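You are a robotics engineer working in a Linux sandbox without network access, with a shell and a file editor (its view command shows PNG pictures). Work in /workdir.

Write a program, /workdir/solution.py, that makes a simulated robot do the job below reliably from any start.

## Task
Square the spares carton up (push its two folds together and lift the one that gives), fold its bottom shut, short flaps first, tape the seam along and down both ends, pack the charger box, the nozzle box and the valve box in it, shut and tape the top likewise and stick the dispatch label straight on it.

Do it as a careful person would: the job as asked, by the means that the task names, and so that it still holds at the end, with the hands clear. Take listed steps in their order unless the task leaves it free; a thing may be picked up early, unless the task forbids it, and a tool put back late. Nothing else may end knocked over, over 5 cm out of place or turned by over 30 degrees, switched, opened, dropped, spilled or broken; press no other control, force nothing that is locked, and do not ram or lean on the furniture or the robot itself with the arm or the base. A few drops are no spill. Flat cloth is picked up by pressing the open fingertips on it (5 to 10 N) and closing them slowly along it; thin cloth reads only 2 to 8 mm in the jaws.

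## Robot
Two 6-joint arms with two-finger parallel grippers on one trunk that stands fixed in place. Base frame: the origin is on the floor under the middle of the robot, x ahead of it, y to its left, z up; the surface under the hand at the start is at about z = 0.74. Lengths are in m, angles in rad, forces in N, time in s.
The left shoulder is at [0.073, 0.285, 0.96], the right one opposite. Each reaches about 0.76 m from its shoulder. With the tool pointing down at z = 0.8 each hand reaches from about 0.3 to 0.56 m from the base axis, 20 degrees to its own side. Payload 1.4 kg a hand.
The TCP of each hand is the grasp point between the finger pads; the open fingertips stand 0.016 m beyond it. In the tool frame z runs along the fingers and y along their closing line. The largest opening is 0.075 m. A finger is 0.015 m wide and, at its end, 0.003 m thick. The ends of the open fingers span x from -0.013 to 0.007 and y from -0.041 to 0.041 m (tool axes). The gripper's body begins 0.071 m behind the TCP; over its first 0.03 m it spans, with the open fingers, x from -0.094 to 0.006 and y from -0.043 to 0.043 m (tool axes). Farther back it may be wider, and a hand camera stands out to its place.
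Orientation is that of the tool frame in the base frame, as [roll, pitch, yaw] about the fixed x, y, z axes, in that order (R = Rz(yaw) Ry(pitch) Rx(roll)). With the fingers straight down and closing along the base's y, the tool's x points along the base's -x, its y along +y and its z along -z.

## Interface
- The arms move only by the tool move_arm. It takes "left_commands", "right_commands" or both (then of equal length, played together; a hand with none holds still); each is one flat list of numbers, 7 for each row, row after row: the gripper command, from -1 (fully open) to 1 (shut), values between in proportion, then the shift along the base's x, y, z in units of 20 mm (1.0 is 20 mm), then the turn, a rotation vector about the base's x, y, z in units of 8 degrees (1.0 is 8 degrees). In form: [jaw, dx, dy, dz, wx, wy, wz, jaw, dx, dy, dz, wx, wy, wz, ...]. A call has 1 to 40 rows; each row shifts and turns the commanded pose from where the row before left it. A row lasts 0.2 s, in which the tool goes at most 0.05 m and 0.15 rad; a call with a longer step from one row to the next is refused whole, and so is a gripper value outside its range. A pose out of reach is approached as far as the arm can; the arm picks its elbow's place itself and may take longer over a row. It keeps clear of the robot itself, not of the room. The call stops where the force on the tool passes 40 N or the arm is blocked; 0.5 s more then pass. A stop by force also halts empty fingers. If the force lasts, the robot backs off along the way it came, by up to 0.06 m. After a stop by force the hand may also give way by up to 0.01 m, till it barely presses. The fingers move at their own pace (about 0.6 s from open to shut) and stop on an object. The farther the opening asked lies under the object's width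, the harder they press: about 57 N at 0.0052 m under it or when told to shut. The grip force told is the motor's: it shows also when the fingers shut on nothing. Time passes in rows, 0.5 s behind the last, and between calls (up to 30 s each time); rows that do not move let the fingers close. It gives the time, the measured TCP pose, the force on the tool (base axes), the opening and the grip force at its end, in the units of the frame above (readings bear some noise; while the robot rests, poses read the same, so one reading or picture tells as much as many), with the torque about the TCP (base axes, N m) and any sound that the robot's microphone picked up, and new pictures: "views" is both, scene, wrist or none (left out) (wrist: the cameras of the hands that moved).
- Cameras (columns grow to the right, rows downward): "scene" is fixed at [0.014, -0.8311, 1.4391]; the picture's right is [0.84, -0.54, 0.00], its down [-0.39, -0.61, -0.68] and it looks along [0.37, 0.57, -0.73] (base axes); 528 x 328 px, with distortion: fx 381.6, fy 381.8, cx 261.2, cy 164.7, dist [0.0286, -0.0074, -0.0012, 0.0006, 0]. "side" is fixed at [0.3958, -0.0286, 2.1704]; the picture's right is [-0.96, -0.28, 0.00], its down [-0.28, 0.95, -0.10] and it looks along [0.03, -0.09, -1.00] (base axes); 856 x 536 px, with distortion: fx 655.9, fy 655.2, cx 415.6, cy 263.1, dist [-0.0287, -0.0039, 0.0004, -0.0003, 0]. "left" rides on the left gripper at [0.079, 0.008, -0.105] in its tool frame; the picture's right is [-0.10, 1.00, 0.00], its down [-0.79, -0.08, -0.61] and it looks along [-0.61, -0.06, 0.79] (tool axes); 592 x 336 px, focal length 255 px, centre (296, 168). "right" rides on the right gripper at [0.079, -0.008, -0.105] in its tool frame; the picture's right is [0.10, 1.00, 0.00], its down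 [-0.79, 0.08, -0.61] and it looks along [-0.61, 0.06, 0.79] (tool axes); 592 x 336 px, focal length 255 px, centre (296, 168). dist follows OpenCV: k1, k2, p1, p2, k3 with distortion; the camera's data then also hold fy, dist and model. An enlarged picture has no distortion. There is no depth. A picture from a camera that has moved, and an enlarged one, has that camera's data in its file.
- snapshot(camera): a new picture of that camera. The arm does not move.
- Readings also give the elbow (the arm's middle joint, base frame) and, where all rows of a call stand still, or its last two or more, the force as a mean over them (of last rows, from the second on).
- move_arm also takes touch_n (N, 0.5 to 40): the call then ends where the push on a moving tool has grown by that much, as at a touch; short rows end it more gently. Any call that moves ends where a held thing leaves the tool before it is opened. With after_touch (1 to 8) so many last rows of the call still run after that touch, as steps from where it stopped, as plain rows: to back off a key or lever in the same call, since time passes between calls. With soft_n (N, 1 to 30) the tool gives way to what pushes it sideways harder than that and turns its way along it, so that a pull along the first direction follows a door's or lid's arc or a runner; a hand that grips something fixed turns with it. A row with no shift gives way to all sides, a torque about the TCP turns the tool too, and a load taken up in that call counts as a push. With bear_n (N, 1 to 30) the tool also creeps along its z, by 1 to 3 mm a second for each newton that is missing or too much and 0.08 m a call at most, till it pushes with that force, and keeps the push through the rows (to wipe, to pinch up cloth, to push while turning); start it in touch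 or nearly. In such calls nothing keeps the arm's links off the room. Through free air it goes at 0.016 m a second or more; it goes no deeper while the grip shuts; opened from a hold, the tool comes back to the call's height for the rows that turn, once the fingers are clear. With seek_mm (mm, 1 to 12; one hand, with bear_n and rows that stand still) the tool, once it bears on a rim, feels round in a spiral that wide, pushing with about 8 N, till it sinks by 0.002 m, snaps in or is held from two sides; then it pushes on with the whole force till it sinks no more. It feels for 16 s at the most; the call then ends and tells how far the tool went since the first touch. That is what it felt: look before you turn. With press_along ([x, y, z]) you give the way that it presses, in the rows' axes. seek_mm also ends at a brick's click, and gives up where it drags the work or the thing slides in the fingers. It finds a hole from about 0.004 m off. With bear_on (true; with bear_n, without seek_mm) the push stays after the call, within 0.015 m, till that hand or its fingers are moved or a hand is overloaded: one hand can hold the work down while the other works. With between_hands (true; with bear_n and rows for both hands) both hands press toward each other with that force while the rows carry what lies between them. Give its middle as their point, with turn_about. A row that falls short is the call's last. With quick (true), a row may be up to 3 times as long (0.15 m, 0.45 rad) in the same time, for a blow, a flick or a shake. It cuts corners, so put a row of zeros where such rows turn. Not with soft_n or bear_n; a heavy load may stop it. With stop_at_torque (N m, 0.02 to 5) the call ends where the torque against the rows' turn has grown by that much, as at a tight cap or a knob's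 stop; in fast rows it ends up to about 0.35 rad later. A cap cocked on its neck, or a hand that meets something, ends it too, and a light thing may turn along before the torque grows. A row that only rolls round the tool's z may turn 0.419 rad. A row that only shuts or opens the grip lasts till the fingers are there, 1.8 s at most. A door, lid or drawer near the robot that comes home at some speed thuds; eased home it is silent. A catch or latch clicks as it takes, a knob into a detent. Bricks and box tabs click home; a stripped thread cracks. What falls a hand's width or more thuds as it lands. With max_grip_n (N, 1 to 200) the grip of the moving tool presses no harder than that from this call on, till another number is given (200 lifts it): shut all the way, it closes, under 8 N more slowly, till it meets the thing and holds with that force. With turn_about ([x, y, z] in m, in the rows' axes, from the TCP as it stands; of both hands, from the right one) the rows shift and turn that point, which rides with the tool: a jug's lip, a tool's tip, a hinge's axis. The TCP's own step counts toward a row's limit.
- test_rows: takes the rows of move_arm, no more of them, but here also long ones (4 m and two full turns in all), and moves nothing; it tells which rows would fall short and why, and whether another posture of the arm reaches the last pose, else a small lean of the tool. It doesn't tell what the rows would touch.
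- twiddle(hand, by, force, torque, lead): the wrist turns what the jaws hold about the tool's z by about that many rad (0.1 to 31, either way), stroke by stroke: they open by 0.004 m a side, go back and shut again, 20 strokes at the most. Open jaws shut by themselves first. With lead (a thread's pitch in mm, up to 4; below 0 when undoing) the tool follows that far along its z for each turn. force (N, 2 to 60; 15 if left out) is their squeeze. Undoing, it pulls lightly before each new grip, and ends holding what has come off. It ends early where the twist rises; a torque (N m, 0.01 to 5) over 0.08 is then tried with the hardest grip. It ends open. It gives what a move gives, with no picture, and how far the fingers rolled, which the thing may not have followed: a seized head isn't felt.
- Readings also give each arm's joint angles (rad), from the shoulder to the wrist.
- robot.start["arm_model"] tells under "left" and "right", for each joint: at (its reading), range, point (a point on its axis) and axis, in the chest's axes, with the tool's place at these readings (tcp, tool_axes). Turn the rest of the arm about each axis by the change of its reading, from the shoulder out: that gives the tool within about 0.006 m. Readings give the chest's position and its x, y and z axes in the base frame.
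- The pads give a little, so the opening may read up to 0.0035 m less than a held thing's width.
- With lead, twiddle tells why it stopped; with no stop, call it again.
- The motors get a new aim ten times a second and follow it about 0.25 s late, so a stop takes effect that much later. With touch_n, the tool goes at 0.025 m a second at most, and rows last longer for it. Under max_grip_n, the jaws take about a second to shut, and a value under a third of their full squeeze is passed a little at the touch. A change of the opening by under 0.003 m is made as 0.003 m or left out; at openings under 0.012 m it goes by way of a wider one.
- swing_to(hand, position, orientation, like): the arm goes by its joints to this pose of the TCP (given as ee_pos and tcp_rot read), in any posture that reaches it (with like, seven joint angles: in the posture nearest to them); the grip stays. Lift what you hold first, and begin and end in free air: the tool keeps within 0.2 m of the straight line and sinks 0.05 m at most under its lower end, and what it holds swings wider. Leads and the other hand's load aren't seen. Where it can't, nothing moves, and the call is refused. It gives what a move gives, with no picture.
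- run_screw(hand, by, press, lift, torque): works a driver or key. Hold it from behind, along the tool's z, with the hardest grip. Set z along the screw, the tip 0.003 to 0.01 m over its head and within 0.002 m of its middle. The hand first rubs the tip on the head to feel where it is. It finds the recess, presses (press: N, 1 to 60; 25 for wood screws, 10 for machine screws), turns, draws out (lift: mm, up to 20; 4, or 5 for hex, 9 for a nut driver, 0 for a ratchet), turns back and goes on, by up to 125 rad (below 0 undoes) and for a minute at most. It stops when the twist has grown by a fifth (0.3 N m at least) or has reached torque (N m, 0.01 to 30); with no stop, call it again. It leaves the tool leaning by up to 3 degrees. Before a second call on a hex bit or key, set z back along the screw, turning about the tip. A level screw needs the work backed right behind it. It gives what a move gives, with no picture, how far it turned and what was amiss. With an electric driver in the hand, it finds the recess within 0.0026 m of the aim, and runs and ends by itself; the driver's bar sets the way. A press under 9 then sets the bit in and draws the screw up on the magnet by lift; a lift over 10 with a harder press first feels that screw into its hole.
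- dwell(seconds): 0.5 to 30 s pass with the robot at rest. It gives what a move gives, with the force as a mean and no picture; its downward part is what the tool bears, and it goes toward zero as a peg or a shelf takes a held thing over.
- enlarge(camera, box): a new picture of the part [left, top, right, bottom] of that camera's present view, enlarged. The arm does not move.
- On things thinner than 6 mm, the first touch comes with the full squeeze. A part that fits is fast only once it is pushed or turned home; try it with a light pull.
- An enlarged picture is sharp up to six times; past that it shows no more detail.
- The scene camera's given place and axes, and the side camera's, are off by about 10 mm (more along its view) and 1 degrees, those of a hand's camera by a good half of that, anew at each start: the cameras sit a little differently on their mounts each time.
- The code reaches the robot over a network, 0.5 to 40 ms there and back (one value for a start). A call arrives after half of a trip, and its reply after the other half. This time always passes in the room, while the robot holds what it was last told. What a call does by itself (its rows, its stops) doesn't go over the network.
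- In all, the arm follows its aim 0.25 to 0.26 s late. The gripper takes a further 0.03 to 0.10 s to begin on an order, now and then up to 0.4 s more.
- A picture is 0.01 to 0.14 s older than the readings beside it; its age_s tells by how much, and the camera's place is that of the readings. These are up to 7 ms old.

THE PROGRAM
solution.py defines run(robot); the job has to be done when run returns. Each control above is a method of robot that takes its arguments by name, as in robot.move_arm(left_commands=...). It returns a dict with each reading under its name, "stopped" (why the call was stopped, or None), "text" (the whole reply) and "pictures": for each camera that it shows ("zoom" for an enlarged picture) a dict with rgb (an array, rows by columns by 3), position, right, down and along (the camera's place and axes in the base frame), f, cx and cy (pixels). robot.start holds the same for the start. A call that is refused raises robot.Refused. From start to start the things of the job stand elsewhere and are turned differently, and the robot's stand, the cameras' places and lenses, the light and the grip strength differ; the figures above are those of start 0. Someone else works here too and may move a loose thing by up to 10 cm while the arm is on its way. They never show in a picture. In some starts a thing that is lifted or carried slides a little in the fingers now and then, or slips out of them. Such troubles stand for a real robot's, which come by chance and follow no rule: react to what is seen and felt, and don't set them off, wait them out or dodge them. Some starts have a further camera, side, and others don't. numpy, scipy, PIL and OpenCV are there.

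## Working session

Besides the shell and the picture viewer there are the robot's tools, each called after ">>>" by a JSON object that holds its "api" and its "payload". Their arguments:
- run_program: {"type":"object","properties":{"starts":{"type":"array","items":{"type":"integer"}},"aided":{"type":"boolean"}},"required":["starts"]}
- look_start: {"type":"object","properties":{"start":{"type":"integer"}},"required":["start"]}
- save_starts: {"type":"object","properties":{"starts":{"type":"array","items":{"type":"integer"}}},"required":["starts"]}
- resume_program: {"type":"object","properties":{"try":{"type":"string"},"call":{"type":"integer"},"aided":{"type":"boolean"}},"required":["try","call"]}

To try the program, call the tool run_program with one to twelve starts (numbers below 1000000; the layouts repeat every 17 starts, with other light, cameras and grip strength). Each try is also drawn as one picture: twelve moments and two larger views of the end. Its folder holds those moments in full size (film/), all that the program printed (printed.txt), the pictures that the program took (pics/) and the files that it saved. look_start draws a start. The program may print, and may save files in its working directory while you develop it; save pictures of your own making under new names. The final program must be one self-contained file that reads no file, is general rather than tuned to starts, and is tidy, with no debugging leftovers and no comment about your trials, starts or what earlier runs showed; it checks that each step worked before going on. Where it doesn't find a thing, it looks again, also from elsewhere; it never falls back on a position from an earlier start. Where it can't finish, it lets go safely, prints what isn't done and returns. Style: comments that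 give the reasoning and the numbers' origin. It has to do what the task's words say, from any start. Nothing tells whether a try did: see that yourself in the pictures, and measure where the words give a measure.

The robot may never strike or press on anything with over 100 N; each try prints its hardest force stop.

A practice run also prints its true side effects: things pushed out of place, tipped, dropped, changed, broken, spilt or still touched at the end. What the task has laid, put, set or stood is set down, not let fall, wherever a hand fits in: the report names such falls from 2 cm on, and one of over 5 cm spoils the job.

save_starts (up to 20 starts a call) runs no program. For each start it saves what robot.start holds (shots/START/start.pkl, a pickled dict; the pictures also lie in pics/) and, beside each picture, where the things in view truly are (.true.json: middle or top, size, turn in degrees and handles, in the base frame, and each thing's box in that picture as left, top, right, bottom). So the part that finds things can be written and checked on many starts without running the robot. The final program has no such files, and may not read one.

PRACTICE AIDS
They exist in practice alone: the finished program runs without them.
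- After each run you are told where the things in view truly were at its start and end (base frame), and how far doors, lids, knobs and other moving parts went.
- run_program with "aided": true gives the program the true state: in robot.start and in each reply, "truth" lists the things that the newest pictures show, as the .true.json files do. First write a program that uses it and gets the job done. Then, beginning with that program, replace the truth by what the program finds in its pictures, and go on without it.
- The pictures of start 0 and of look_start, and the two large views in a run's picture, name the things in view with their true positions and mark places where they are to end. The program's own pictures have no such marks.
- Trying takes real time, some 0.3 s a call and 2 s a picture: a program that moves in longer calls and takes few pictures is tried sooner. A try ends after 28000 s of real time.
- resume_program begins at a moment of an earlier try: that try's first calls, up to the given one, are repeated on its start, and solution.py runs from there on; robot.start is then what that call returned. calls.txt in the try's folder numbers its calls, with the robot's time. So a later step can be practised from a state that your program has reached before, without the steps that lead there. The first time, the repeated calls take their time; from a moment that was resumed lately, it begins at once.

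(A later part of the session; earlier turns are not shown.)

View /workdir/pics/side_a.png

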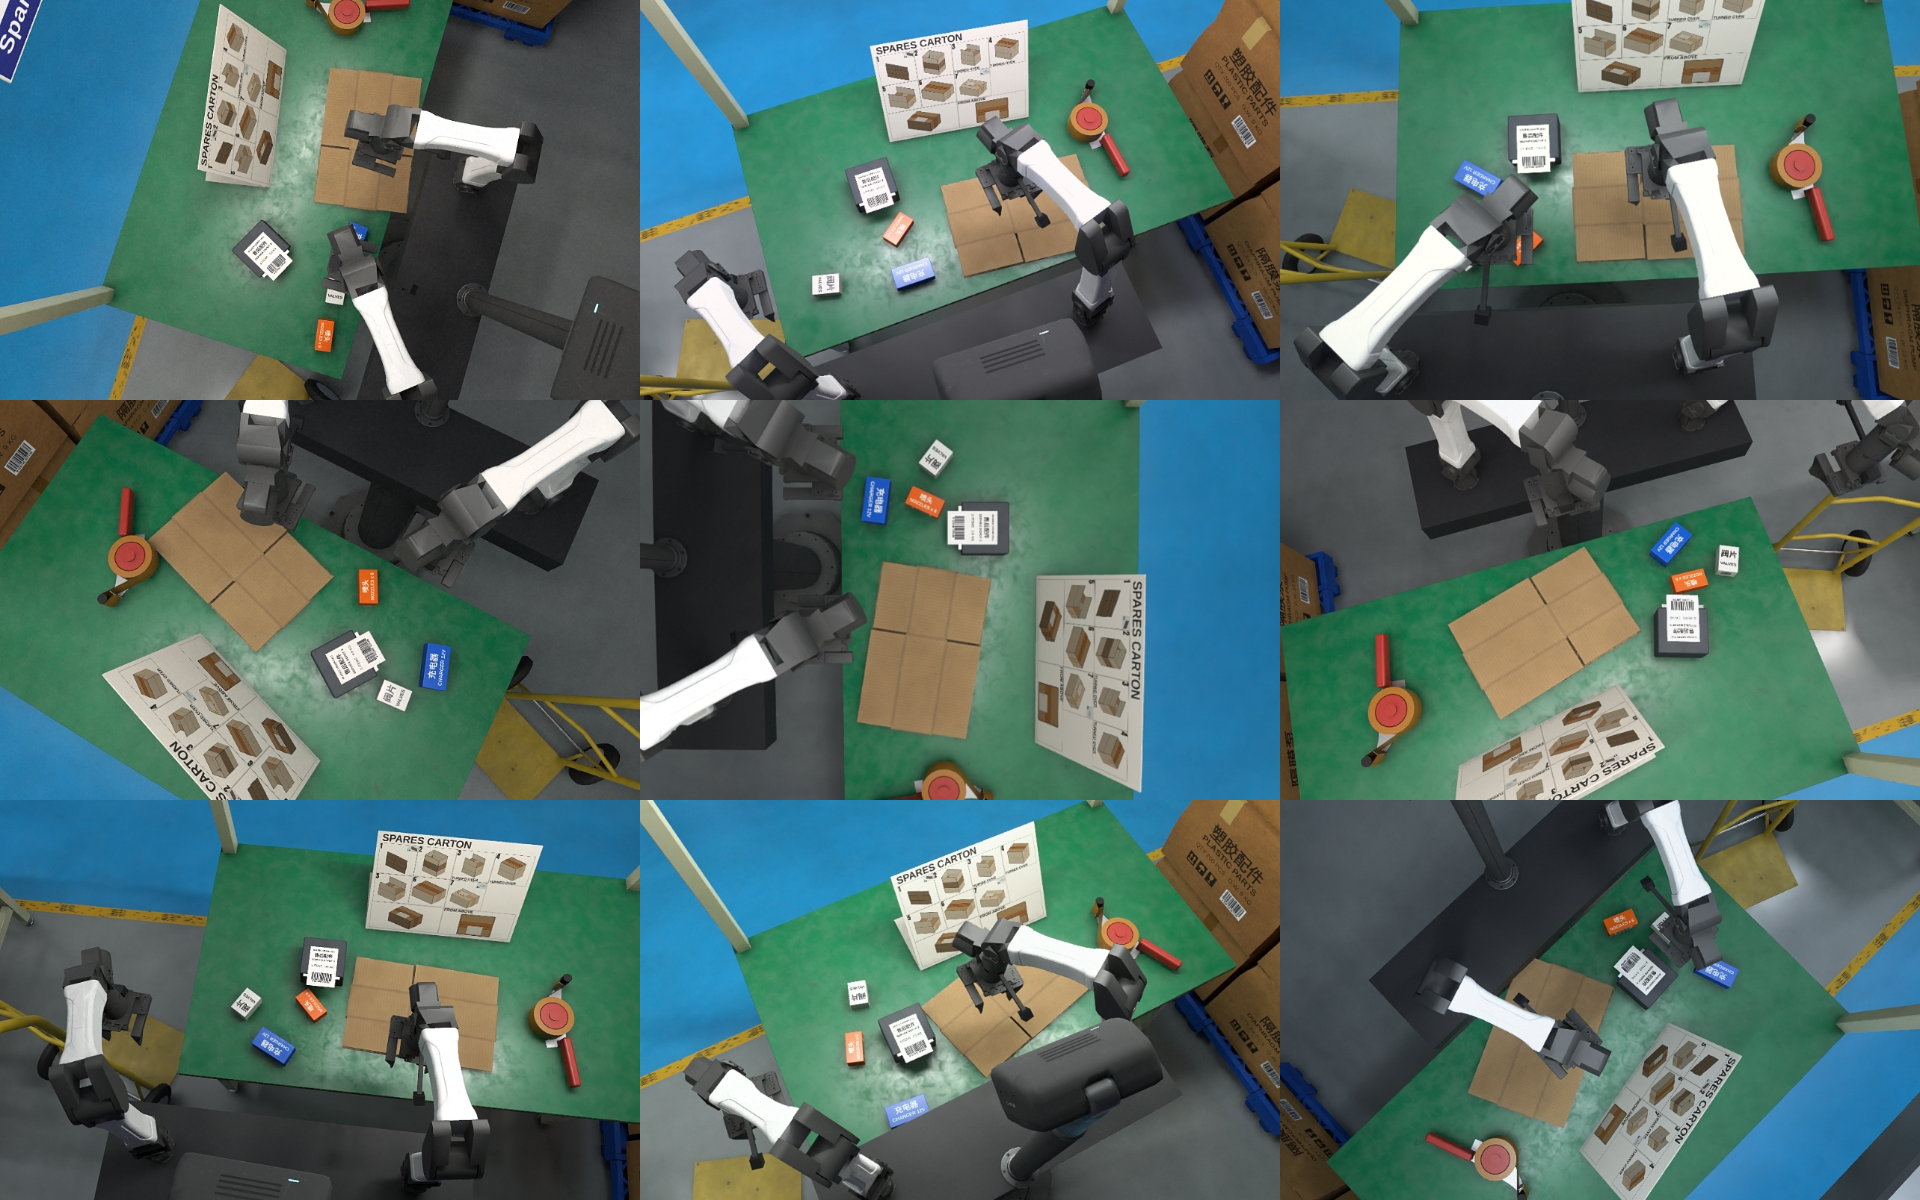

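View /workdir/pics/side_b.png

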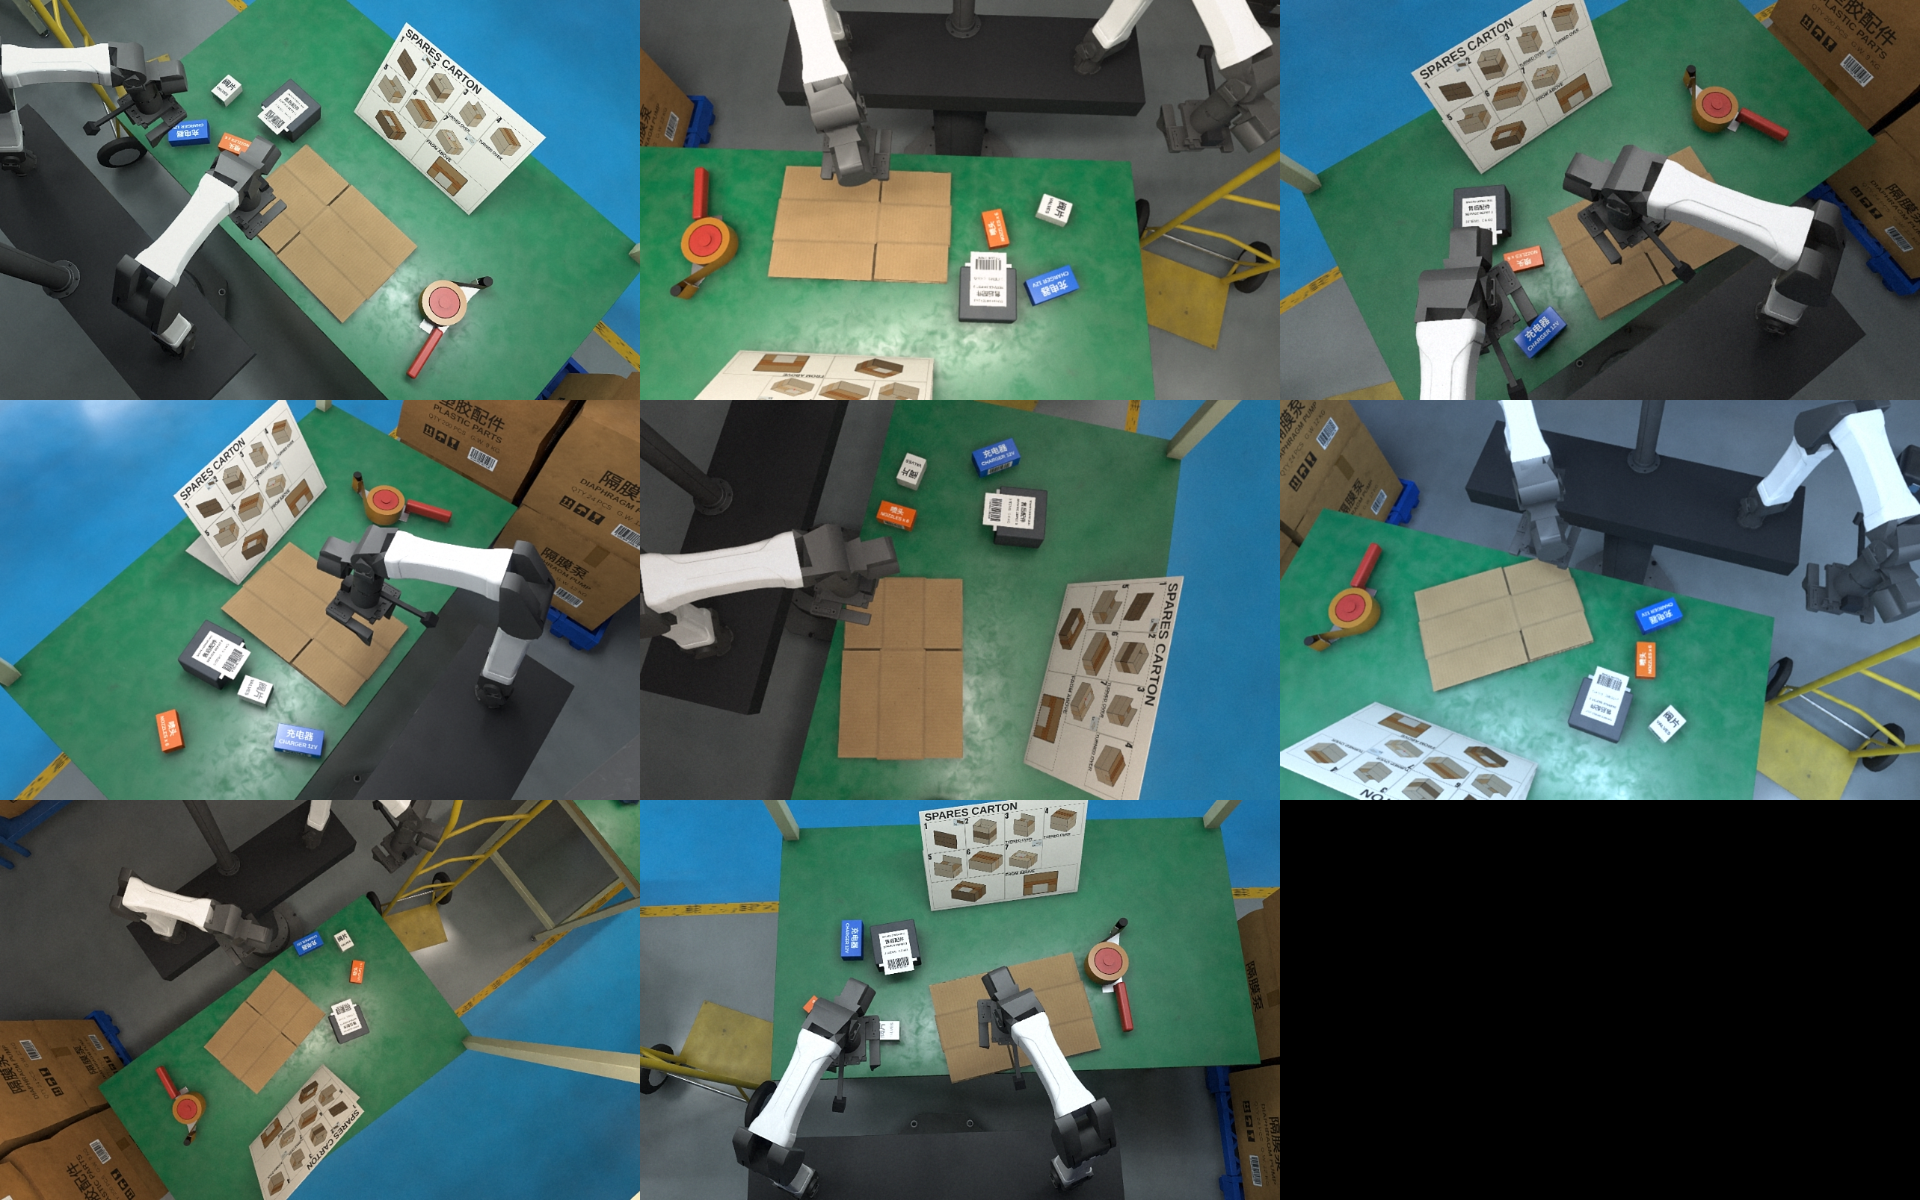

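View /workdir/pics/scene_a.png

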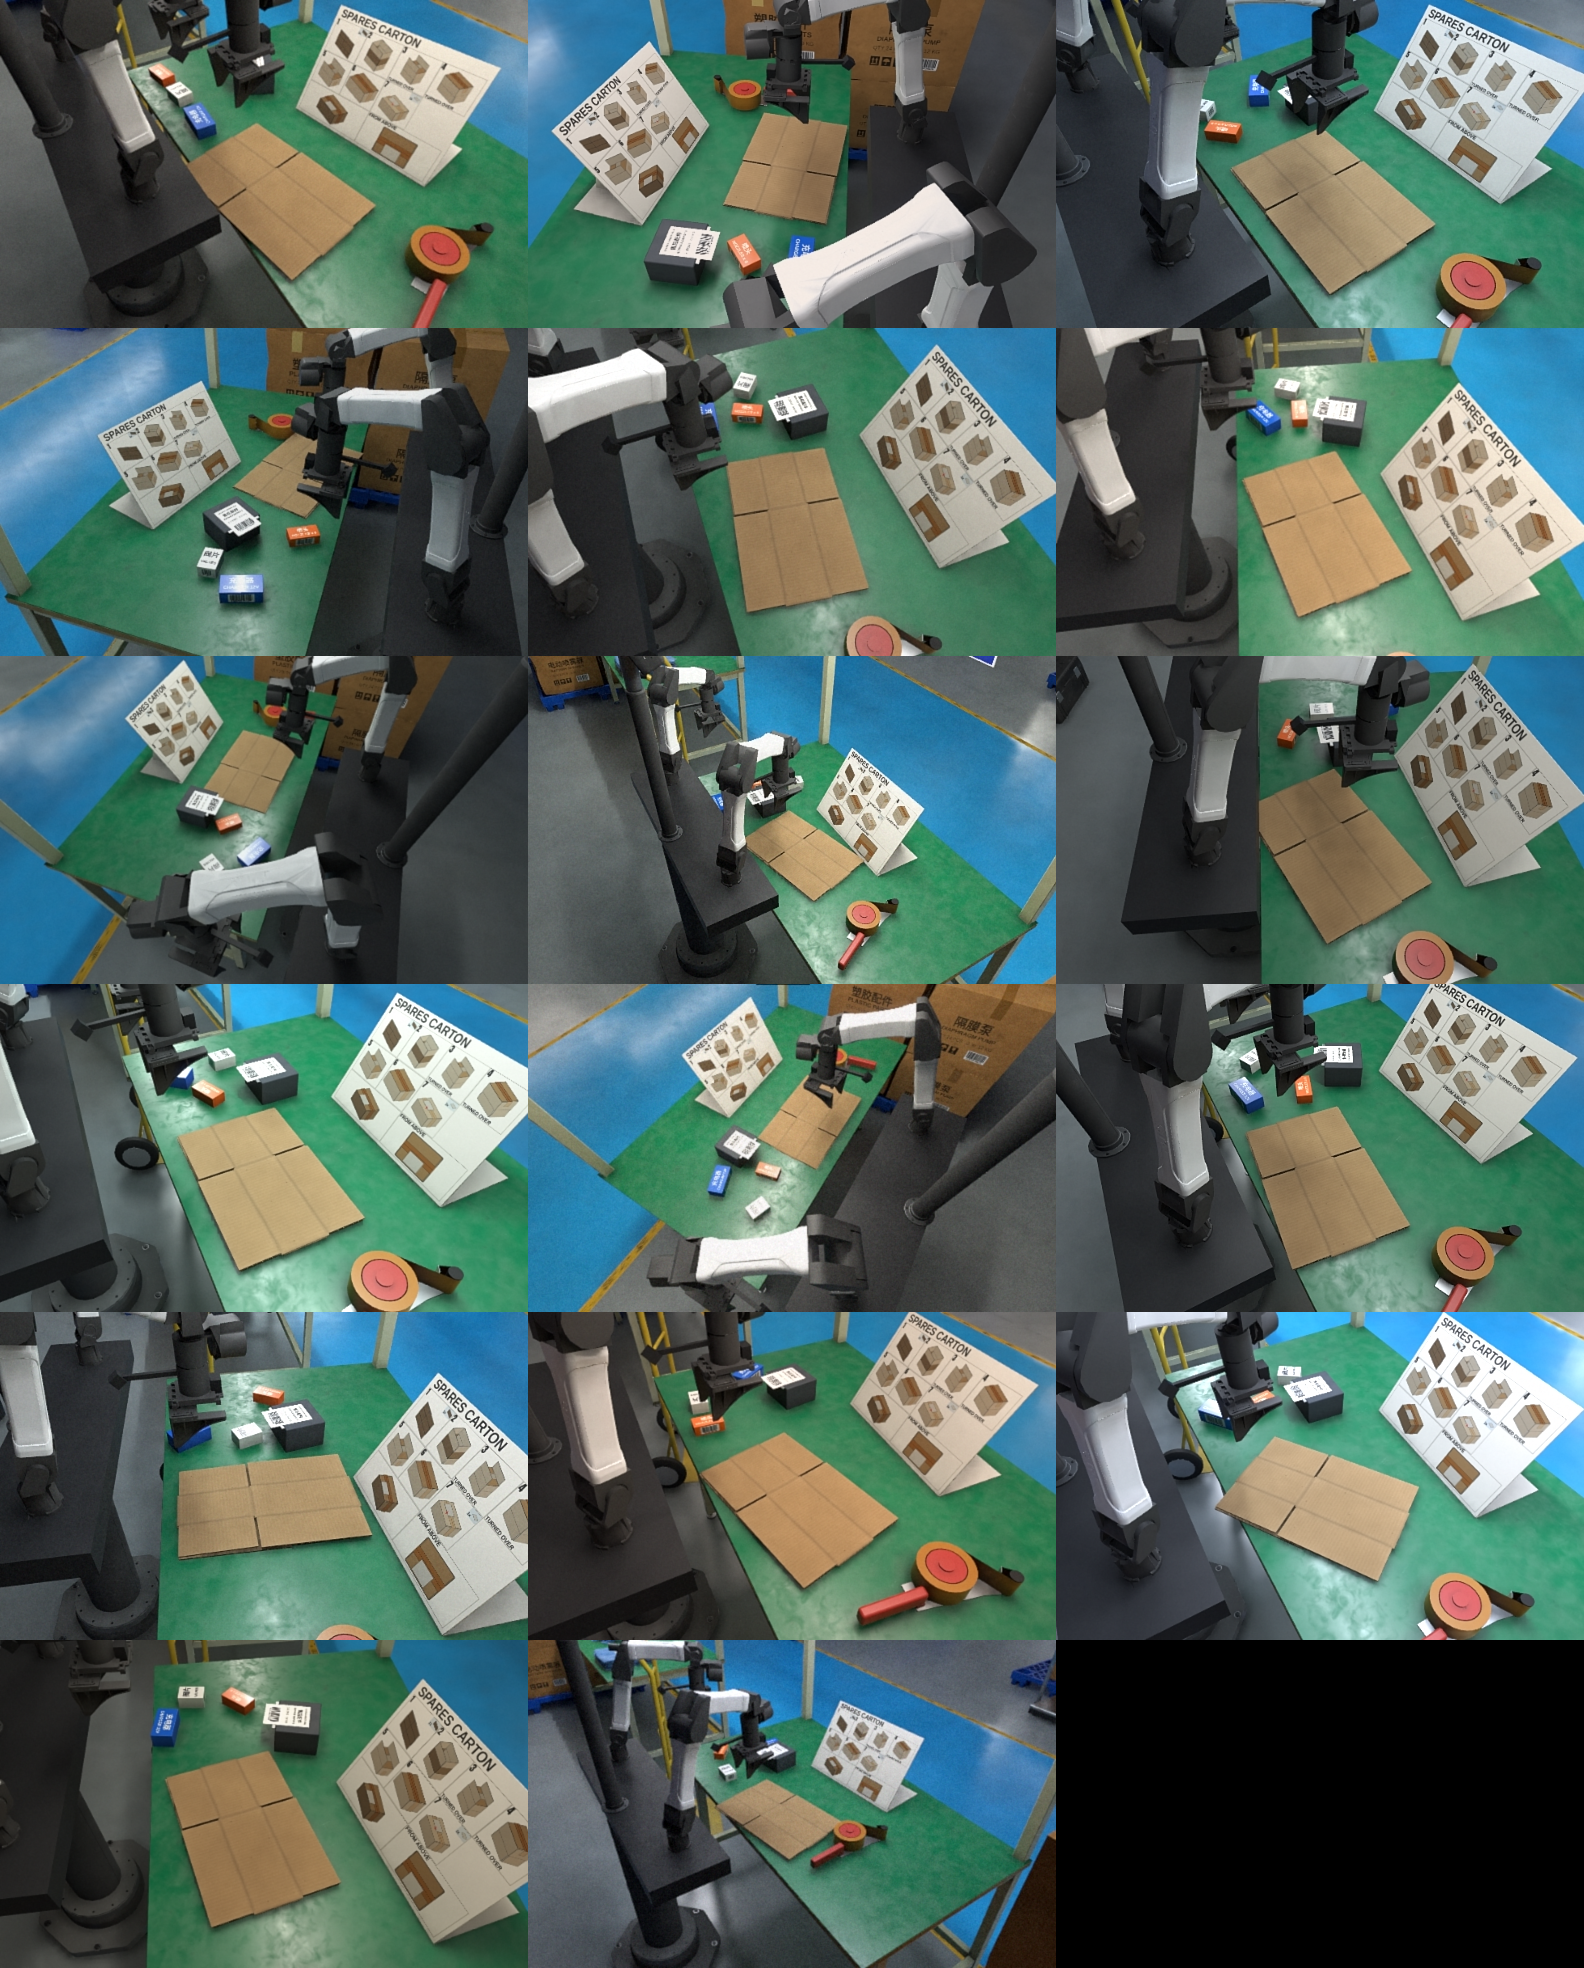

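```bash
cd /workdir; python3 -c "
import json
for cam in ['scene','side','left','right']:
    j=json.load(open(f'shots/16/pics/000_{cam}.true.json'))
    print(cam)
    for t in j['things']: 
        if 'gun' in t['name'] or 'leaf' in t['name'] or 'feeder' in t['name']: print(t)
"
cat > solution.py <<'EOF'
import numpy as np, json
def run(robot):
    print(json.dumps(robot.start.get('truth'), default=str)[:6000])
    r = robot.enlarge(camera='side', box=[370,0,600,150])
    print(r['text'])
    print(json.dumps(r.get('truth'), default=str)[:3000])
    r = robot.enlarge(camera='side', box=[560,140,720,320])
    r = robot.enlarge(camera='side', box=[260,140,400,260])
    r = robot.enlarge(camera='side', box=[370,190,640,390])
    r = robot.enlarge(camera='scene', box=[270,50,410,180])
    r = robot.enlarge(camera='scene', box=[260,170,380,240])
    print([a for a in dir(robot) if not a.startswith('_')])
EOF
```

```text
scene
{'name': 'red tape gun', 'centre': [0.557, -0.485, 0.769], 'size': [0.307, 0.125, 0.058], 'yaw': 4.0, 'tilt': 0, 'foot_top_z': [0.74, 0.798], 'handles': [[0.465, -0.509, 0.769]], 'box': [282, 180, 360, 228]}
side
{'name': 'red tape gun', 'centre': [0.557, -0.485, 0.769], 'size': [0.307, 0.125, 0.058], 'yaw': 4.0, 'tilt': 0, 'foot_top_z': [0.74, 0.798], 'handles': [[0.465, -0.509, 0.769]], 'box': [593, 158, 660, 311]}
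left
{'name': 'red tape gun', 'centre': [0.557, -0.485, 0.769], 'size': [0.307, 0.125, 0.058], 'yaw': 4.0, 'tilt': 0, 'foot_top_z': [0.74, 0.798], 'handles': [[0.465, -0.509, 0.769]], 'box': [0, 212, 27, 277]}
right
{'name': 'red tape gun', 'centre': [0.557, -0.485, 0.769], 'size': [0.307, 0.125, 0.058], 'yaw': 4.0, 'tilt': 0, 'foot_top_z': [0.74, 0.798], 'handles': [[0.465, -0.509, 0.769]], 'box': [0, 69, 139, 244]}
```

>>> {"api": "run_program", "payload": {"starts": [16], "aided": true}}

```text
start 16: the program ran to its end; ended at 0 s after 6 calls; force stops 0; side effects: none; picture: runs/002_start16/film.png
truly, at the start (base frame, m): spares carton middle [0.443, -0.134, 0.742], turned -79.0 degrees; charger box middle [0.685, 0.214, 0.76], turned 179.0 degrees; spares carton inside top [0.4, -0.142, 0.828], turned -79.0 degrees; nozzle box middle [0.485, 0.296, 0.756], turned 49.0 degrees; valve box middle [0.428, 0.122, 0.758], turned -2.0 degrees; dispatch label middle [0.629, 0.089, 0.815], turned -82.0 degrees; spares carton left bottom flap middle [0.348, -0.117, 0.749], turned to 0.0 degrees (shut 90.0, open 0.0); spares carton front bottom flap middle [0.351, -0.152, 0.742], turned to 0.0 degrees (shut 90.0, open 0.0); spares carton left wall middle [0.436, -0.099, 0.749], turned to 2.0 degrees (shut 90.0, open 0.0); spares carton back bottom flap middle [0.385, -0.319, 0.752], turned to 0.0 degrees (shut 90.0, open 0.0); spares carton back wall middle [0.477, -0.3, 0.752], turned to 178.0 degrees (shut 90.0, open 0.0); spares carton left top flap middle [0.525, -0.082, 0.749], turned to 0.0 degrees (shut 90.0, open 0.0); spares carton right bottom flap middle [0.395, -0.352, 0.745], turned to -0.0 degrees (shut 90.0, open 0.0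); spares carton front top flap middle [0.535, -0.115, 0.742], turned to 0.0 degrees (shut 90.0, open 0.0); spares carton back top flap middle [0.569, -0.282, 0.752], turned to 0.0 degrees (shut 90.0, open 0.0); red tape gun middle [0.557, -0.485, 0.769], turned 4.0 degrees
truly, at the end (base frame, m): spares carton middle [0.443, -0.134, 0.742], turned -79.0 degrees; charger box middle [0.685, 0.214, 0.76], turned 179.0 degrees; spares carton inside top [0.4, -0.142, 0.828], turned -79.0 degrees; nozzle box middle [0.485, 0.296, 0.756], turned 49.0 degrees; valve box middle [0.428, 0.122, 0.758], turned -2.0 degrees; dispatch label middle [0.629, 0.089, 0.815], turned -82.0 degrees; spares carton left bottom flap middle [0.348, -0.117, 0.749], turned to 0.0 degrees (shut 90.0, open 0.0); spares carton front bottom flap middle [0.351, -0.152, 0.742], turned to 0.0 degrees (shut 90.0, open 0.0); spares carton left wall middle [0.436, -0.099, 0.749], turned to 2.0 degrees (shut 90.0, open 0.0); spares carton back bottom flap middle [0.385, -0.319, 0.752], turned to 0.0 degrees (shut 90.0, open 0.0); spares carton back wall middle [0.477, -0.3, 0.752], turned to 178.0 degrees (shut 90.0, open 0.0); spares carton left top flap middle [0.525, -0.082, 0.749], turned to 0.0 degrees (shut 90.0, open 0.0); spares carton right bottom flap middle [0.395, -0.352, 0.745], turned to -0.0 degrees (shut 90.0, open 0.0); spares carton front top flap middle [0.535, -0.115, 0.742], turned to 0.0 degrees (shut 90.0, open 0.0); spares carton right wall middle [0.484, -0.335, 0.745], turned to 2.0 degrees (shut 90.0, open 0.0); spares carton back top flap middle [0.569, -0.282, 0.752], turned to 0.0 degrees (shut 90.0, open 0.0)
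truly, parts that move: spares carton left bottom flap turns from 90 (shut) to 0 (open) degrees: 0 at the start, 0 to 0 on the way, 0 at the end; spares carton front bottom flap turns from 90 (shut) to 0 (open) degrees: 0 at the start, 0 to 0 on the way, 0 at the end; spares carton left wall turns from 90 (shut) to 0 (open) degrees: 2 at the start, 2 to 2 on the way, 2 at the end; spares carton back bottom flap turns from 90 (shut) to 0 (open) degrees: 0 at the start, 0 to 0 on the way, 0 at the end; spares carton back wall turns from 90 (shut) to 0 (open) degrees: 178 at the start, 178 to 178 on the way, 178 at the end; spares carton left top flap turns from 90 (shut) to 0 (open) degrees: 0 at the start, 0 to 0 on the way, 0 at the end; spares carton right bottom flap turns from 90 (shut) to 0 (open) degrees: -0 at the start, -0 to -0 on the way, -0 at the end; spares carton front top flap turns from 90 (shut) to 0 (open) degrees: 0 at the start, 0 to 0 on the way, 0 at the end
 0, "foot_top_z": [0.74, 0.772]}, {"name": "valve box", "centre": [0.428, 0.122, 0.758], "size": [0.05, 0.07, 0.036], "yaw": -2.0, "tilt": 0, "foot_top_z": [0.74, 0.776]}, {"name": "dispatch label", "centre": [0.629, 0.089, 0.815], "size": [0.076, 0.114, 0.0], "yaw": -82.0, "tilt": 0, "foot_top_z": [0.814, 0.816]}, {"name": "spares carton left bottom flap", "centre": [0.348, -0.117, 0.749], "handles": [[0.32, -0.15, 0.75]], "moves": "turns", "axis": [0.2, -0.98, 0.03], "pivot": [0.391, -0.108, 0.749], "now": 0.0, "shut_open": [90.0, 0.0]}, {"name": "spares carton front bottom flap", "centre": [0.351, -0.152, 0.742], "handles": [[0.31, -0.121, 0.742]], "moves": "turns", "axis": [-0.2, 0.98, 0.0], "pivot": [0.394, -0.144, 0.742], "now": 0.0, "shut_open": [90.0, 0.0]}, {"name": "spares carton left wall",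 "centre": [0.436, -0.099, 0.749], "moves": "turns", "axis": [-0.98, -0.2, 0.0], "pivot": [0.453, -0.183, 0.75], "now": 2.0, "shut_open": [90.0, 0.0]}, {"name": "spares carton back bottom flap", "centre": [0.385, -0.319, 0.752], "handles": [[0.358, -0.364, 0.752]], "moves": "turns", "axis": [0.2, -0.98, 0.0], "pivot": [0.427, -0.31, 0.752], "now": 0.0, "shut_open": [90.0, 0.0]}, {"name": "spares carton back wall", "centre": [0.477, -0.3, 0.752], "moves": "turns", "axis": [-0.98, -0.2, 0.0], "pivot": [0.5, -0.418, 0.75], "now": 178.0, "shut_open": [90.0, 0.0]}, {"name": "spares carton left top flap", "centre": [0.525, -0.082, 0.749], "handles": [[0.559, -0.075, 0.749]], "moves": "turns", "axis": [-0.2, 0.98, -0.03], "pivot": [0.482, -0.09, 0.749], "now": 0.0, "shut_open": [90.0, 0.0]}, {"name": "spares carton right bottom flap", "centre": [0.395, -0.352, 0.745], "handles": [[0.356, -0.332, 0.744]], "moves": "turns", "axis": [-0.2, 0.98, -0.03], "pivot": [0.438, -0.344, 0.745], "now": -0.0, "shut_open": [90.0, 0.0]}, {"name": "spares carton front top flap", "centre": [0.535, -0.115, 0.742], "handles": [[0.569, -0.108, 0.742]], "moves": "turns", "axis": [0.2, -0.98, 0.0], "pivot": [0.493, -0.124, 0.742], "now": 0.0, "shut_open": [90.0, 0.0]}, {"name": "spares carton back top flap", "centre": [0.569, -0.282, 0.752], "handles": [[0.603, -0.275, 0.752]], "moves": "turns", "axis": [-0.2, 0.98, 0.0], "pivot": [0.526, -0.29, 0.752], "now": 0.0, "shut_open": [90.0, 0.0]}, {"name": "red tape gun", "centre": [0.557, -0.485, 0.769], "size": [0.307, 0.125, 0.058], "yaw": 4.0, "tilt": 0, "foot_top_z": [0.74, 0.798], "handles": [[0.465, -0.509, 0.769]]}]
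['Refused', 'start']
```

```bash
cd /workdir; ls -R runs/002_start16; cat runs/002_start16/calls.txt; cat runs/002_start16/pics/001*.json; head -c 1500 runs/002_start16/printed.txt
```

```text
runs/002_start16:
calls.txt
film
film.png
pics
printed.txt
solution.py

runs/002_start16/film:
00_0s.png
01_0s.png
02_0s.png
03_0s.png
04_0s.png
05_0s.png
06_0s.png
07_0s.png
08_0s.png
09_0s.png
10_0s.png
11_0s.png

runs/002_start16/pics:
000_left.json
000_left.png
000_right.json
000_right.png
000_scene.json
000_scene.png
000_side.json
000_side.png
001_zoom.json
001_zoom.png
002_zoom.json
002_zoom.png
003_zoom.json
003_zoom.png
004_zoom.json
004_zoom.png
005_zoom.json
005_zoom.png
006_zoom.json
006_zoom.png
1 0.1 s enlarge
2 0.1 s enlarge
3 0.1 s enlarge
4 0.2 s enlarge
5 0.2 s enlarge
6 0.3 s enlarge
{"position": [0.1898, -0.0448, 2.1438], "right": [-0.0326, -0.9995, 0.0], "down": [-0.9735, 0.0317, -0.2265], "along": [0.2264, -0.0074, -0.974], "f": 2515.0, "cx": 180.8, "cy": 936.8, "age_s": 0.031}[{"name": "spares carton", "centre": [0.443, -0.134, 0.742], "size": [0.24, 0.101, 0.004], "yaw": -79.0, "tilt": 0, "foot_top_z": [0.74, 0.743]}, {"name": "charger box", "centre": [0.685, 0.214, 0.76], "size": [0.105, 0.055, 0.04], "yaw": 179.0, "tilt": 0, "foot_top_z": [0.74, 0.78]}, {"name": "spares carton inside", "top": [0.4, -0.142, 0.828], "size": [0.228, 0.158], "yaw": -79.0}, {"name": "nozzle box", "centre": [0.485, 0.296, 0.756], "size": [0.085, 0.045, 0.032], "yaw": 49.0, "tilt": 0, "foot_top_z": [0.74, 0.772]}, {"name": "valve box", "centre": [0.428, 0.122, 0.758], "size": [0.05, 0.07, 0.036], "yaw": -2.0, "tilt": 0, "foot_top_z": [0.74, 0.776]}, {"name": "dispatch label", "centre": [0.629, 0.089, 0.815], "size": [0.076, 0.114, 0.0], "yaw": -82.0, "tilt": 0, "foot_top_z": [0.814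, 0.816]}, {"name": "spares carton left bottom flap", "centre": [0.348, -0.117, 0.749], "handles": [[0.32, -0.15, 0.75]], "moves": "turns", "axis": [0.2, -0.98, 0.03], "pivot": [0.391, -0.108, 0.749], "now": 0.0, "shut_open": [90.0, 0.0]}, {"name": "spares carton front bottom flap", "centre": [0.351, -0.152, 0.742], "handles": [[0.31, -0.121, 0.742]], "moves": "turns", "axis": [-0.2, 0.98, 0.0], "pivot": [0.394, -0.144, 0.742], "now": 0.0, "shut_open": [90.0, 0.0]}, {"name": "spares carton left wall", "centre": [0.436, -0.099, 0.749], "moves": "turns", "axis": [-0.98, -0.2, 0.0], "pivot": [0.453, -0.183, 0.75], "now": 2.0, "shut_open": [90.0, 0.0]}, {"name": "spares carton back bottom flap",
```

View /workdir/runs/002_start16/pics/001_zoom.png

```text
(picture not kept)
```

View /workdir/runs/002_start16/pics/002_zoom.png

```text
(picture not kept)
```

View /workdir/runs/002_start16/pics/003_zoom.png

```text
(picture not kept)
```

View /workdir/runs/002_start16/pics/006_zoom.png

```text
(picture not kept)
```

View /workdir/runs/002_start16/film.png

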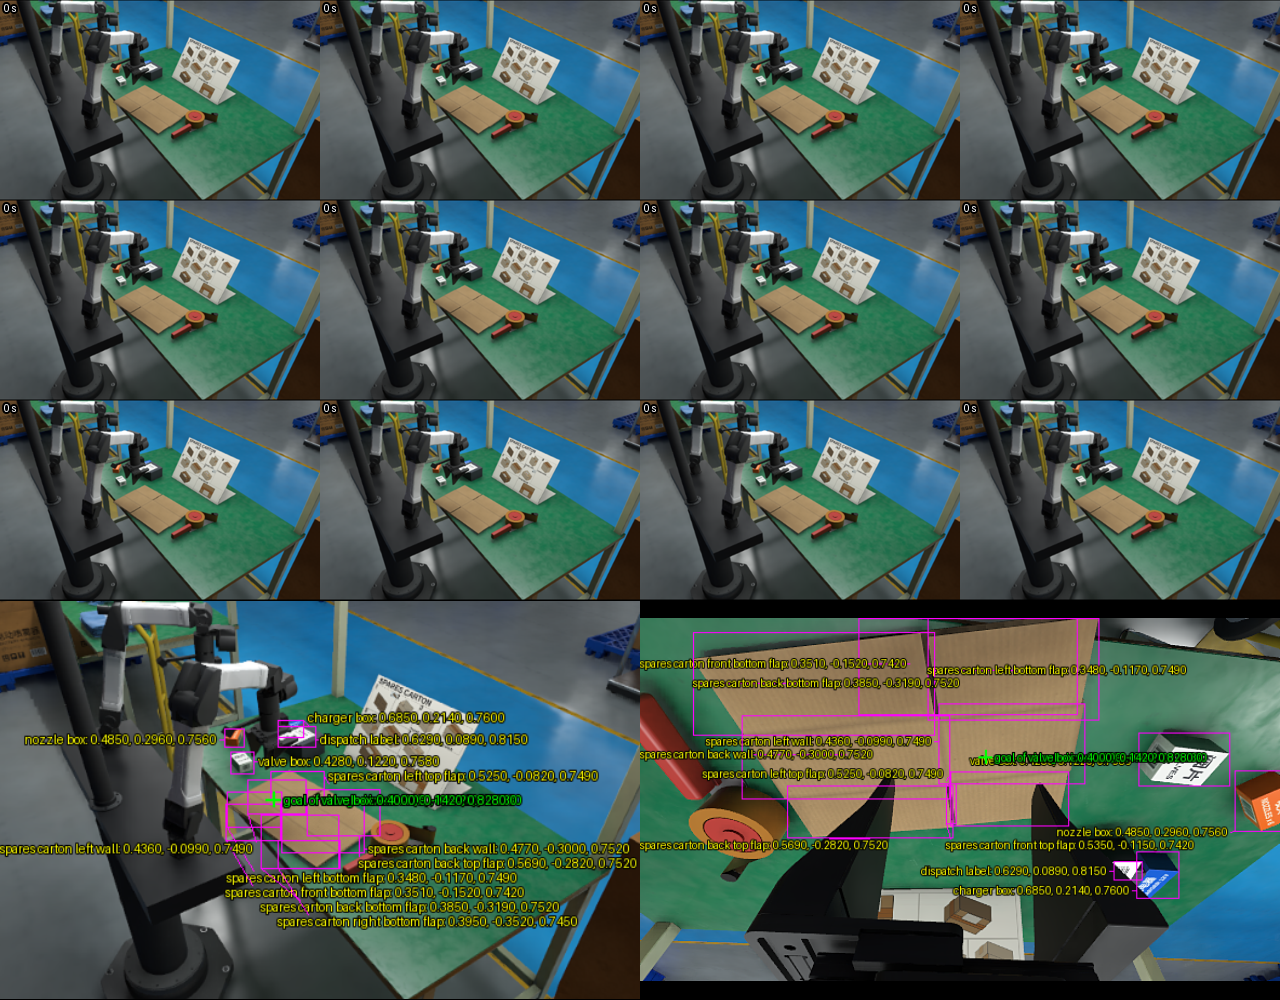

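>>> {"api": "save_starts", "payload": {"starts": [17,18,19,20,29,46,100,101,102,103,1000,1001,5002,5003,77777,123456,500000,654321,900001,999999]}}

```text
shots/17: start.pkl, pics/000_scene.true.json, pics/000_right.true.json, pics/000_left.true.json, pics/000_side.true.json
shots/18: start.pkl, pics/000_scene.true.json, pics/000_right.true.json, pics/000_left.true.json, pics/000_side.true.json
shots/19: start.pkl, pics/000_scene.true.json, pics/000_right.true.json, pics/000_left.true.json, pics/000_side.true.json
shots/20: start.pkl, pics/000_scene.true.json, pics/000_right.true.json, pics/000_left.true.json, pics/000_side.true.json
shots/29: start.pkl, pics/000_scene.true.json, pics/000_right.true.json, pics/000_left.true.json, pics/000_side.true.json
shots/46: start.pkl, pics/000_scene.true.json, pics/000_right.true.json, pics/000_left.true.json, pics/000_side.true.json
shots/100: start.pkl, pics/000_scene.true.json, pics/000_right.true.json, pics/000_left.true.json, pics/000_side.true.json
shots/101: start.pkl, pics/000_scene.true.json, pics/000_right.true.json, pics/000_left.true.json, pics/000_side.true.json
shots/102: start.pkl, pics/000_scene.true.json, pics/000_right.true.json, pics/000_left.true.json, pics/000_side.true.json
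shots/103: start.pkl, pics/000_scene.true.json, pics/000_right.true.json, pics/000_left.true.json, pics/000_side.true.json
shots/1000: start.pkl, pics/000_scene.true.json, pics/000_right.true.json, pics/000_left.true.json, pics/000_side.true.json
shots/1001: start.pkl, pics/000_scene.true.json, pics/000_right.true.json, pics/000_left.true.json, pics/000_side.true.json
shots/5002: start.pkl, pics/000_scene.true.json, pics/000_right.true.json, pics/000_left.true.json, pics/000_side.true.json
shots/5003: start.pkl, pics/000_scene.true.json, pics/000_right.true.json, pics/000_left.true.json, pics/000_side.true.json
shots/77777: start.pkl, pics/000_scene.true.json, pics/000_right.true.json, pics/000_left.true.json, pics/000_side.true.json
shots/123456: start.pkl, pics/000_scene.true.json, pics/000_right.true.json, pics/000_left.true.json, pics/000_side.true.json
shots/500000: start.pkl, pics/000_scene.true.json, pics/000_right.true.json, pics/000_left.true.json, pics/000_side.true.json
shots/654321: start.pkl, pics/000_scene.true.json, pics/000_right.true.json, pics/000_left.true.json, pics/000_side.true.json
shots/900001: start.pkl, pics/000_scene.true.json, pics/000_right.true.json, pics/000_left.true.json, pics/000_side.true.json
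shots/999999: start.pkl, pics/000_scene.true.json, pics/000_right.true.json, pics/000_left.true.json, pics/000_side.true.json
```

```bash
cd /workdir; python3 -c "import mujoco" ; pip list 2>/dev/null; which gcc g++ cc; python3 - <<'EOF'
import pickle,glob,numpy as np
for f in sorted(glob.glob('shots/*/start.pkl'), key=lambda s:int(s.split('/')[1])):
    d=pickle.load(open(f,'rb'))
    s=int(f.split('/')[1])
    p=d['pictures']
    print(s, s%17, list(p), np.round(p['scene']['position'],2), round(p['scene']['f']), p['scene']['rgb'].shape[:2], np.round(p['side']['position'],2) if 'side' in p else None, p['left']['f'], d['left_ee_pos'], d['right_ee_pos'])
EOF
```

```text
0 0 ['scene', 'right', 'left', 'side'] [ 0.01 -0.83  1.44] 382 (328, 528) [ 0.4  -0.03  2.17] 254.7 [0.2725, 0.0109, 0.9881] [0.2795, -0.278, 1.0028]
1 1 ['scene', 'right', 'left', 'side'] [0.3  0.63 1.59] 434 (328, 528) [0.01 0.07 2.15] 254.7 [0.2803, 0.4345, 0.9552] [0.3351, -0.2068, 0.9881]
2 2 ['scene', 'right', 'left', 'side'] [ 0.04 -0.76  1.44] 409 (328, 528) [ 0.26 -0.11  1.8 ] 254.7 [0.2651, 0.0523, 0.984] [0.3744, -0.2398, 0.9566]
3 3 ['scene', 'right', 'left', 'side'] [0.24 0.92 1.6 ] 434 (328, 528) [0.68 0.06 1.78] 254.7 [0.3037, 0.1422, 0.9582] [0.3516, -0.1769, 0.9579]
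4 4 ['scene', 'right', 'left', 'side'] [ 0.36 -0.63  1.58] 392 (328, 528) [ 0.58 -0.05  1.8 ] 254.7 [0.3009, 0.1486, 1.0074] [0.302, -0.1384, 0.9581]
5 5 ['scene', 'right', 'left', 'side'] [ 0.38 -0.74  1.55] 400 (328, 528) [ 0.72 -0.15  1.85] 254.7 [0.3233, 0.524, 0.9583] [0.2508, -0.1017, 1.017]
6 6 ['scene', 'right', 'left', 'side'] [0.2  0.53 1.64] 289 (328, 528) [ 0.03 -0.08  2.16] 254.7 [0.2899, 0.4146, 0.9573] [0.2973, -0.258, 0.9578]
7 7 ['scene', 'right', 'left', 'side'] [-0.23 -1.18  1.95] 434 (328, 528) [-0.09  0.2   2.11] 254.7 [0.2645, 0.4605, 0.955] [0.3059, -0.1305, 0.957]
8 8 ['scene', 'right', 'left', 'side'] [ 0.25 -0.75  1.57] 413 (328, 528) [ 0.43 -0.15  2.19] 254.7 [0.3537, 0.1785, 0.958] [0.3496, -0.1809, 0.9571]
9 9 ['scene', 'right', 'left', 'side'] [ 0.24 -0.87  1.42] 401 (328, 528) [ 0.23 -0.54  2.08] 254.7 [0.3173, 0.0962, 0.9581] [0.3242, -0.2245, 0.9956]
10 10 ['scene', 'right', 'left', 'side'] [0.11 0.46 1.71] 281 (328, 528) [0.77 0.   1.82] 254.7 [0.2642, 0.4585, 0.9538] [0.3465, -0.1877, 0.9572]
11 11 ['scene', 'right', 'left', 'side'] [ 0.13 -0.68  1.48] 364 (328, 528) [0.21 0.04 1.76] 254.7 [0.3051, 0.1343, 1.0127] [0.3068, -0.1266, 0.9993]
12 12 ['scene', 'right', 'left', 'side'] [ 0.39 -0.93  1.44] 434 (328, 528) [0.18 0.18 1.85] 254.7 [0.2968, 0.4019, 0.9553] [0.3226, -0.2272, 0.958]
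13 13 ['scene', 'right', 'left', 'side'] [ 0.16 -0.8   1.4 ] 378 (328, 528) [ 0.55 -0.28  1.83] 254.7 [0.2737, 0.4464, 0.9982] [0.2948, -0.1557, 0.9778]
14 14 ['scene', 'right', 'left', 'side'] [ 0.15 -0.74  1.47] 386 (328, 528) [0.77 0.07 1.8 ] 254.7 [0.2798, 0.4387, 0.9919] [0.3012, -0.1432, 0.9566]
15 15 ['scene', 'right', 'left', 'side'] [ 0.48 -0.82  1.56] 434 (328, 528) [ 0.58 -0.09  1.93] 254.7 [0.2782, 0.4404, 0.955] [0.2484, -0.1108, 1.0183]
16 16 ['scene', 'right', 'left', 'side'] [-0.22 -1.3   1.76] 434 (328, 528) [ 0.19 -0.04  2.14] 254.7 [0.3034, 0.1504, 1.0234] [0.3537, -0.1726, 0.9577]
17 0 ['scene', 'right', 'left', 'side'] [ 0.21 -0.86  1.48] 387 (328, 528) [-0.04 -0.15  2.12] 254.7 [0.2717, -0.0139, 0.96] [0.2862, -0.2714, 1.0202]
18 1 ['scene', 'right', 'left', 'side'] [ 0.16 -0.79  1.42] 380 (328, 528) [0.27 0.27 1.8 ] 254.7 [0.282, 0.4333, 1.0102] [0.2867, -0.1673, 1.0032]
19 2 ['scene', 'right', 'left', 'side'] [ 0.16 -0.84  1.39] 398 (328, 528) [ 0.04 -0.11  2.11] 254.7 [0.267, 0.0423, 0.958] [0.3361, -0.2045, 0.9569]
20 3 ['scene', 'right', 'left', 'side'] [0.37 0.64 1.63] 392 (328, 528) [ 0.62 -0.15  1.88] 254.7 [0.268, 0.4584, 0.9907] [0.3139, -0.1266, 0.9631]
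29 12 ['scene', 'right', 'left', 'side'] [ 0.23 -0.82  1.56] 434 (328, 528) [0.04 0.21 2.18] 254.7 [0.2974, 0.4009, 0.9551] [0.3055, -0.2508, 1.0062]
46 12 ['scene', 'right', 'left', 'side'] [ 0.36 -0.95  1.42] 434 (328, 528) [0.2  0.08 1.88] 254.7 [0.2981, 0.4028, 0.9551] [0.33, -0.2157, 0.9583]
100 15 ['scene', 'right', 'left', 'side'] [ 0.21 -1.29  2.12] 434 (328, 528) [0.88 0.15 1.85] 254.7 [0.2766, 0.4386, 0.9998] [0.3355, -0.2063, 0.9569]
101 16 ['scene', 'right', 'left', 'side'] [ 0.34 -0.73  1.5 ] 392 (328, 528) [0.21 0.18 1.76] 254.7 [0.3104, 0.1157, 0.9787] [0.3495, -0.1809, 0.9577]
102 0 ['scene', 'right', 'left', 'side'] [ 0.09 -0.89  1.39] 374 (328, 528) [0.36 0.09 1.8 ] 254.7 [0.2711, 0.0279, 0.9588] [0.3426, -0.3493, 0.9566]
103 1 ['scene', 'right', 'left', 'side'] [-0.12 -0.97  1.64] 434 (328, 528) [0.05 0.07 1.79] 254.7 [0.2806, 0.4344, 0.9562] [0.3432, -0.2399, 0.9578]
1000 14 ['scene', 'right', 'left', 'side'] [0.28 0.5  1.69] 414 (328, 528) [ 0.03 -0.2   2.14] 254.7 [0.2789, 0.4395, 0.9551] [0.3298, -0.216, 0.9566]
1001 15 ['scene', 'right', 'left', 'side'] [ 0.52 -0.88  1.49] 434 (328, 528) [ 0.77 -0.21  1.89] 254.7 [0.2799, 0.4407, 0.9968] [0.2904, -0.1618, 1.0045]
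5002 4 ['scene', 'right', 'left', 'side'] [-0.06  0.58  1.93] 400 (328, 528) [ 0.36 -0.26  1.82] 254.7 [0.2654, 0.4566, 0.9567] [0.3086, -0.1243, 0.958]
5003 5 ['scene', 'right', 'left', 'side'] [-0.32  0.61  2.26] 434 (328, 528) [ 0.28 -0.38  1.77] 254.7 [0.2948, 0.1612, 1.0128] [0.2942, -0.154, 0.9831]
77777 2 ['scene', 'right', 'left', 'side'] [ 0.12 -0.74  1.51] 416 (328, 528) [ 0.22 -0.14  1.8 ] 254.7 [0.2691, 0.044, 0.9586] [0.3284, -0.2171, 0.9566]
123456 2 ['scene', 'right', 'left', 'side'] [-0.02  0.41  1.68] 325 (328, 528) [0.27 0.01 2.23] 254.7 [0.2815, 0.4301, 0.9546] [0.3421, -0.1948, 0.9572]
500000 13 ['scene', 'right', 'left', 'side'] [ 0.78 -0.51  1.64] 352 (328, 528) [ 0.19 -0.    2.14] 254.7 [0.3128, 0.1083, 0.9579] [0.3014, -0.1393, 1.0001]
654321 8 ['scene', 'right', 'left', 'side'] [ 0.05 -0.82  1.44] 392 (328, 528) [0.05 0.18 1.77] 254.7 [0.3545, 0.1766, 0.9581] [0.2989, -0.1468, 0.9868]
900001 4 ['scene', 'right', 'left', 'side'] [ 0.33 -0.69  1.55] 409 (328, 528) [ 0.34 -0.13  1.85] 254.7 [0.2666, 0.4561, 1.0155] [0.3003, -0.141, 1.0213]
999999 8 ['scene', 'right', 'left', 'side'] [ 0.09 -0.78  1.5 ] 380 (328, 528) [ 0.03 -0.03  1.8 ] 254.7 [0.3558, 0.1734, 0.9578] [0.3493, -0.1817, 0.9572]which: no gcc in (/usr/local/sbin:/usr/local/bin:/usr/sbin:/usr/bin:/sbin:/bin)
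which: no g++ in (/usr/local/sbin:/usr/local/bin:/usr/sbin:/usr/bin:/sbin:/bin)
which: no cc in (/usr/local/sbin:/usr/local/bin:/usr/sbin:/usr/bin:/sbin:/bin)
```

```bash
mkdir -p /workdir/dev && cd /workdir && cat > solution.py <<'EOF'
import numpy as np, json, time, os, sys
def run(robot):
    print(os.getcwd(), os.listdir('.'), sys.version, os.path.exists('/workdir/dev'))
    def show(tag, r, h='right'):
        print(tag, r['time_s'], r[h+'_ee_pos'], r[h+'_tcp_rot'], r[h+'_ft_force'], r[h+'_gripper_width'], r[h+'_joint angles'], r['stopped'])
    show('start', robot.start)
    t=time.time()
    for i in range(3):
        r=robot.move_arm(right_commands=[-1,0,0,0,0,0,0]); show('zero', r)
    print(r['text']); print(r.keys())
    print('wall', time.time()-t); t=time.time()
    for i in range(3):
        r=robot.move_arm(right_commands=[-1,1,0,0,0,0,0]*5); show('+x.1', r)
        r=robot.move_arm(right_commands=[-1,-1,0,0,0,0,0]*5); show('-x.1', r)
    print('wall', time.time()-t); t=time.time()
    for i in range(8):
        r=robot.move_arm(right_commands=[-1,0,0.1,0,0,0,0]); show('+y.002', r)
    for i in range(8):
        r=robot.move_arm(right_commands=[-1,0,-0.1,0,0,0,0]); show('-y.002', r)
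    for i in range(8):
        r=robot.move_arm(right_commands=[-1,0,0,-0.1,0,0,0]); show('-z.002', r)
    for i in range(8):
        r=robot.move_arm(right_commands=[-1,0,0,0.1,0,0,0]); show('+z.002', r)
    print('wall', time.time()-t); t=time.time()
    r=robot.move_arm(right_commands=[1,0,0,0,0,0,0]*40); show('long', r)
    print('wall', time.time()-t); t=time.time()
    r=robot.snapshot(camera='right')
    print('wall', time.time()-t); t=time.time()
    print(r['text'])
    r=robot.test_rows(right_commands=[1,20,0,0,0,0,0]); print(r)
    print('wall', time.time()-t); t=time.time()
EOF
```

```text
(no output)
```

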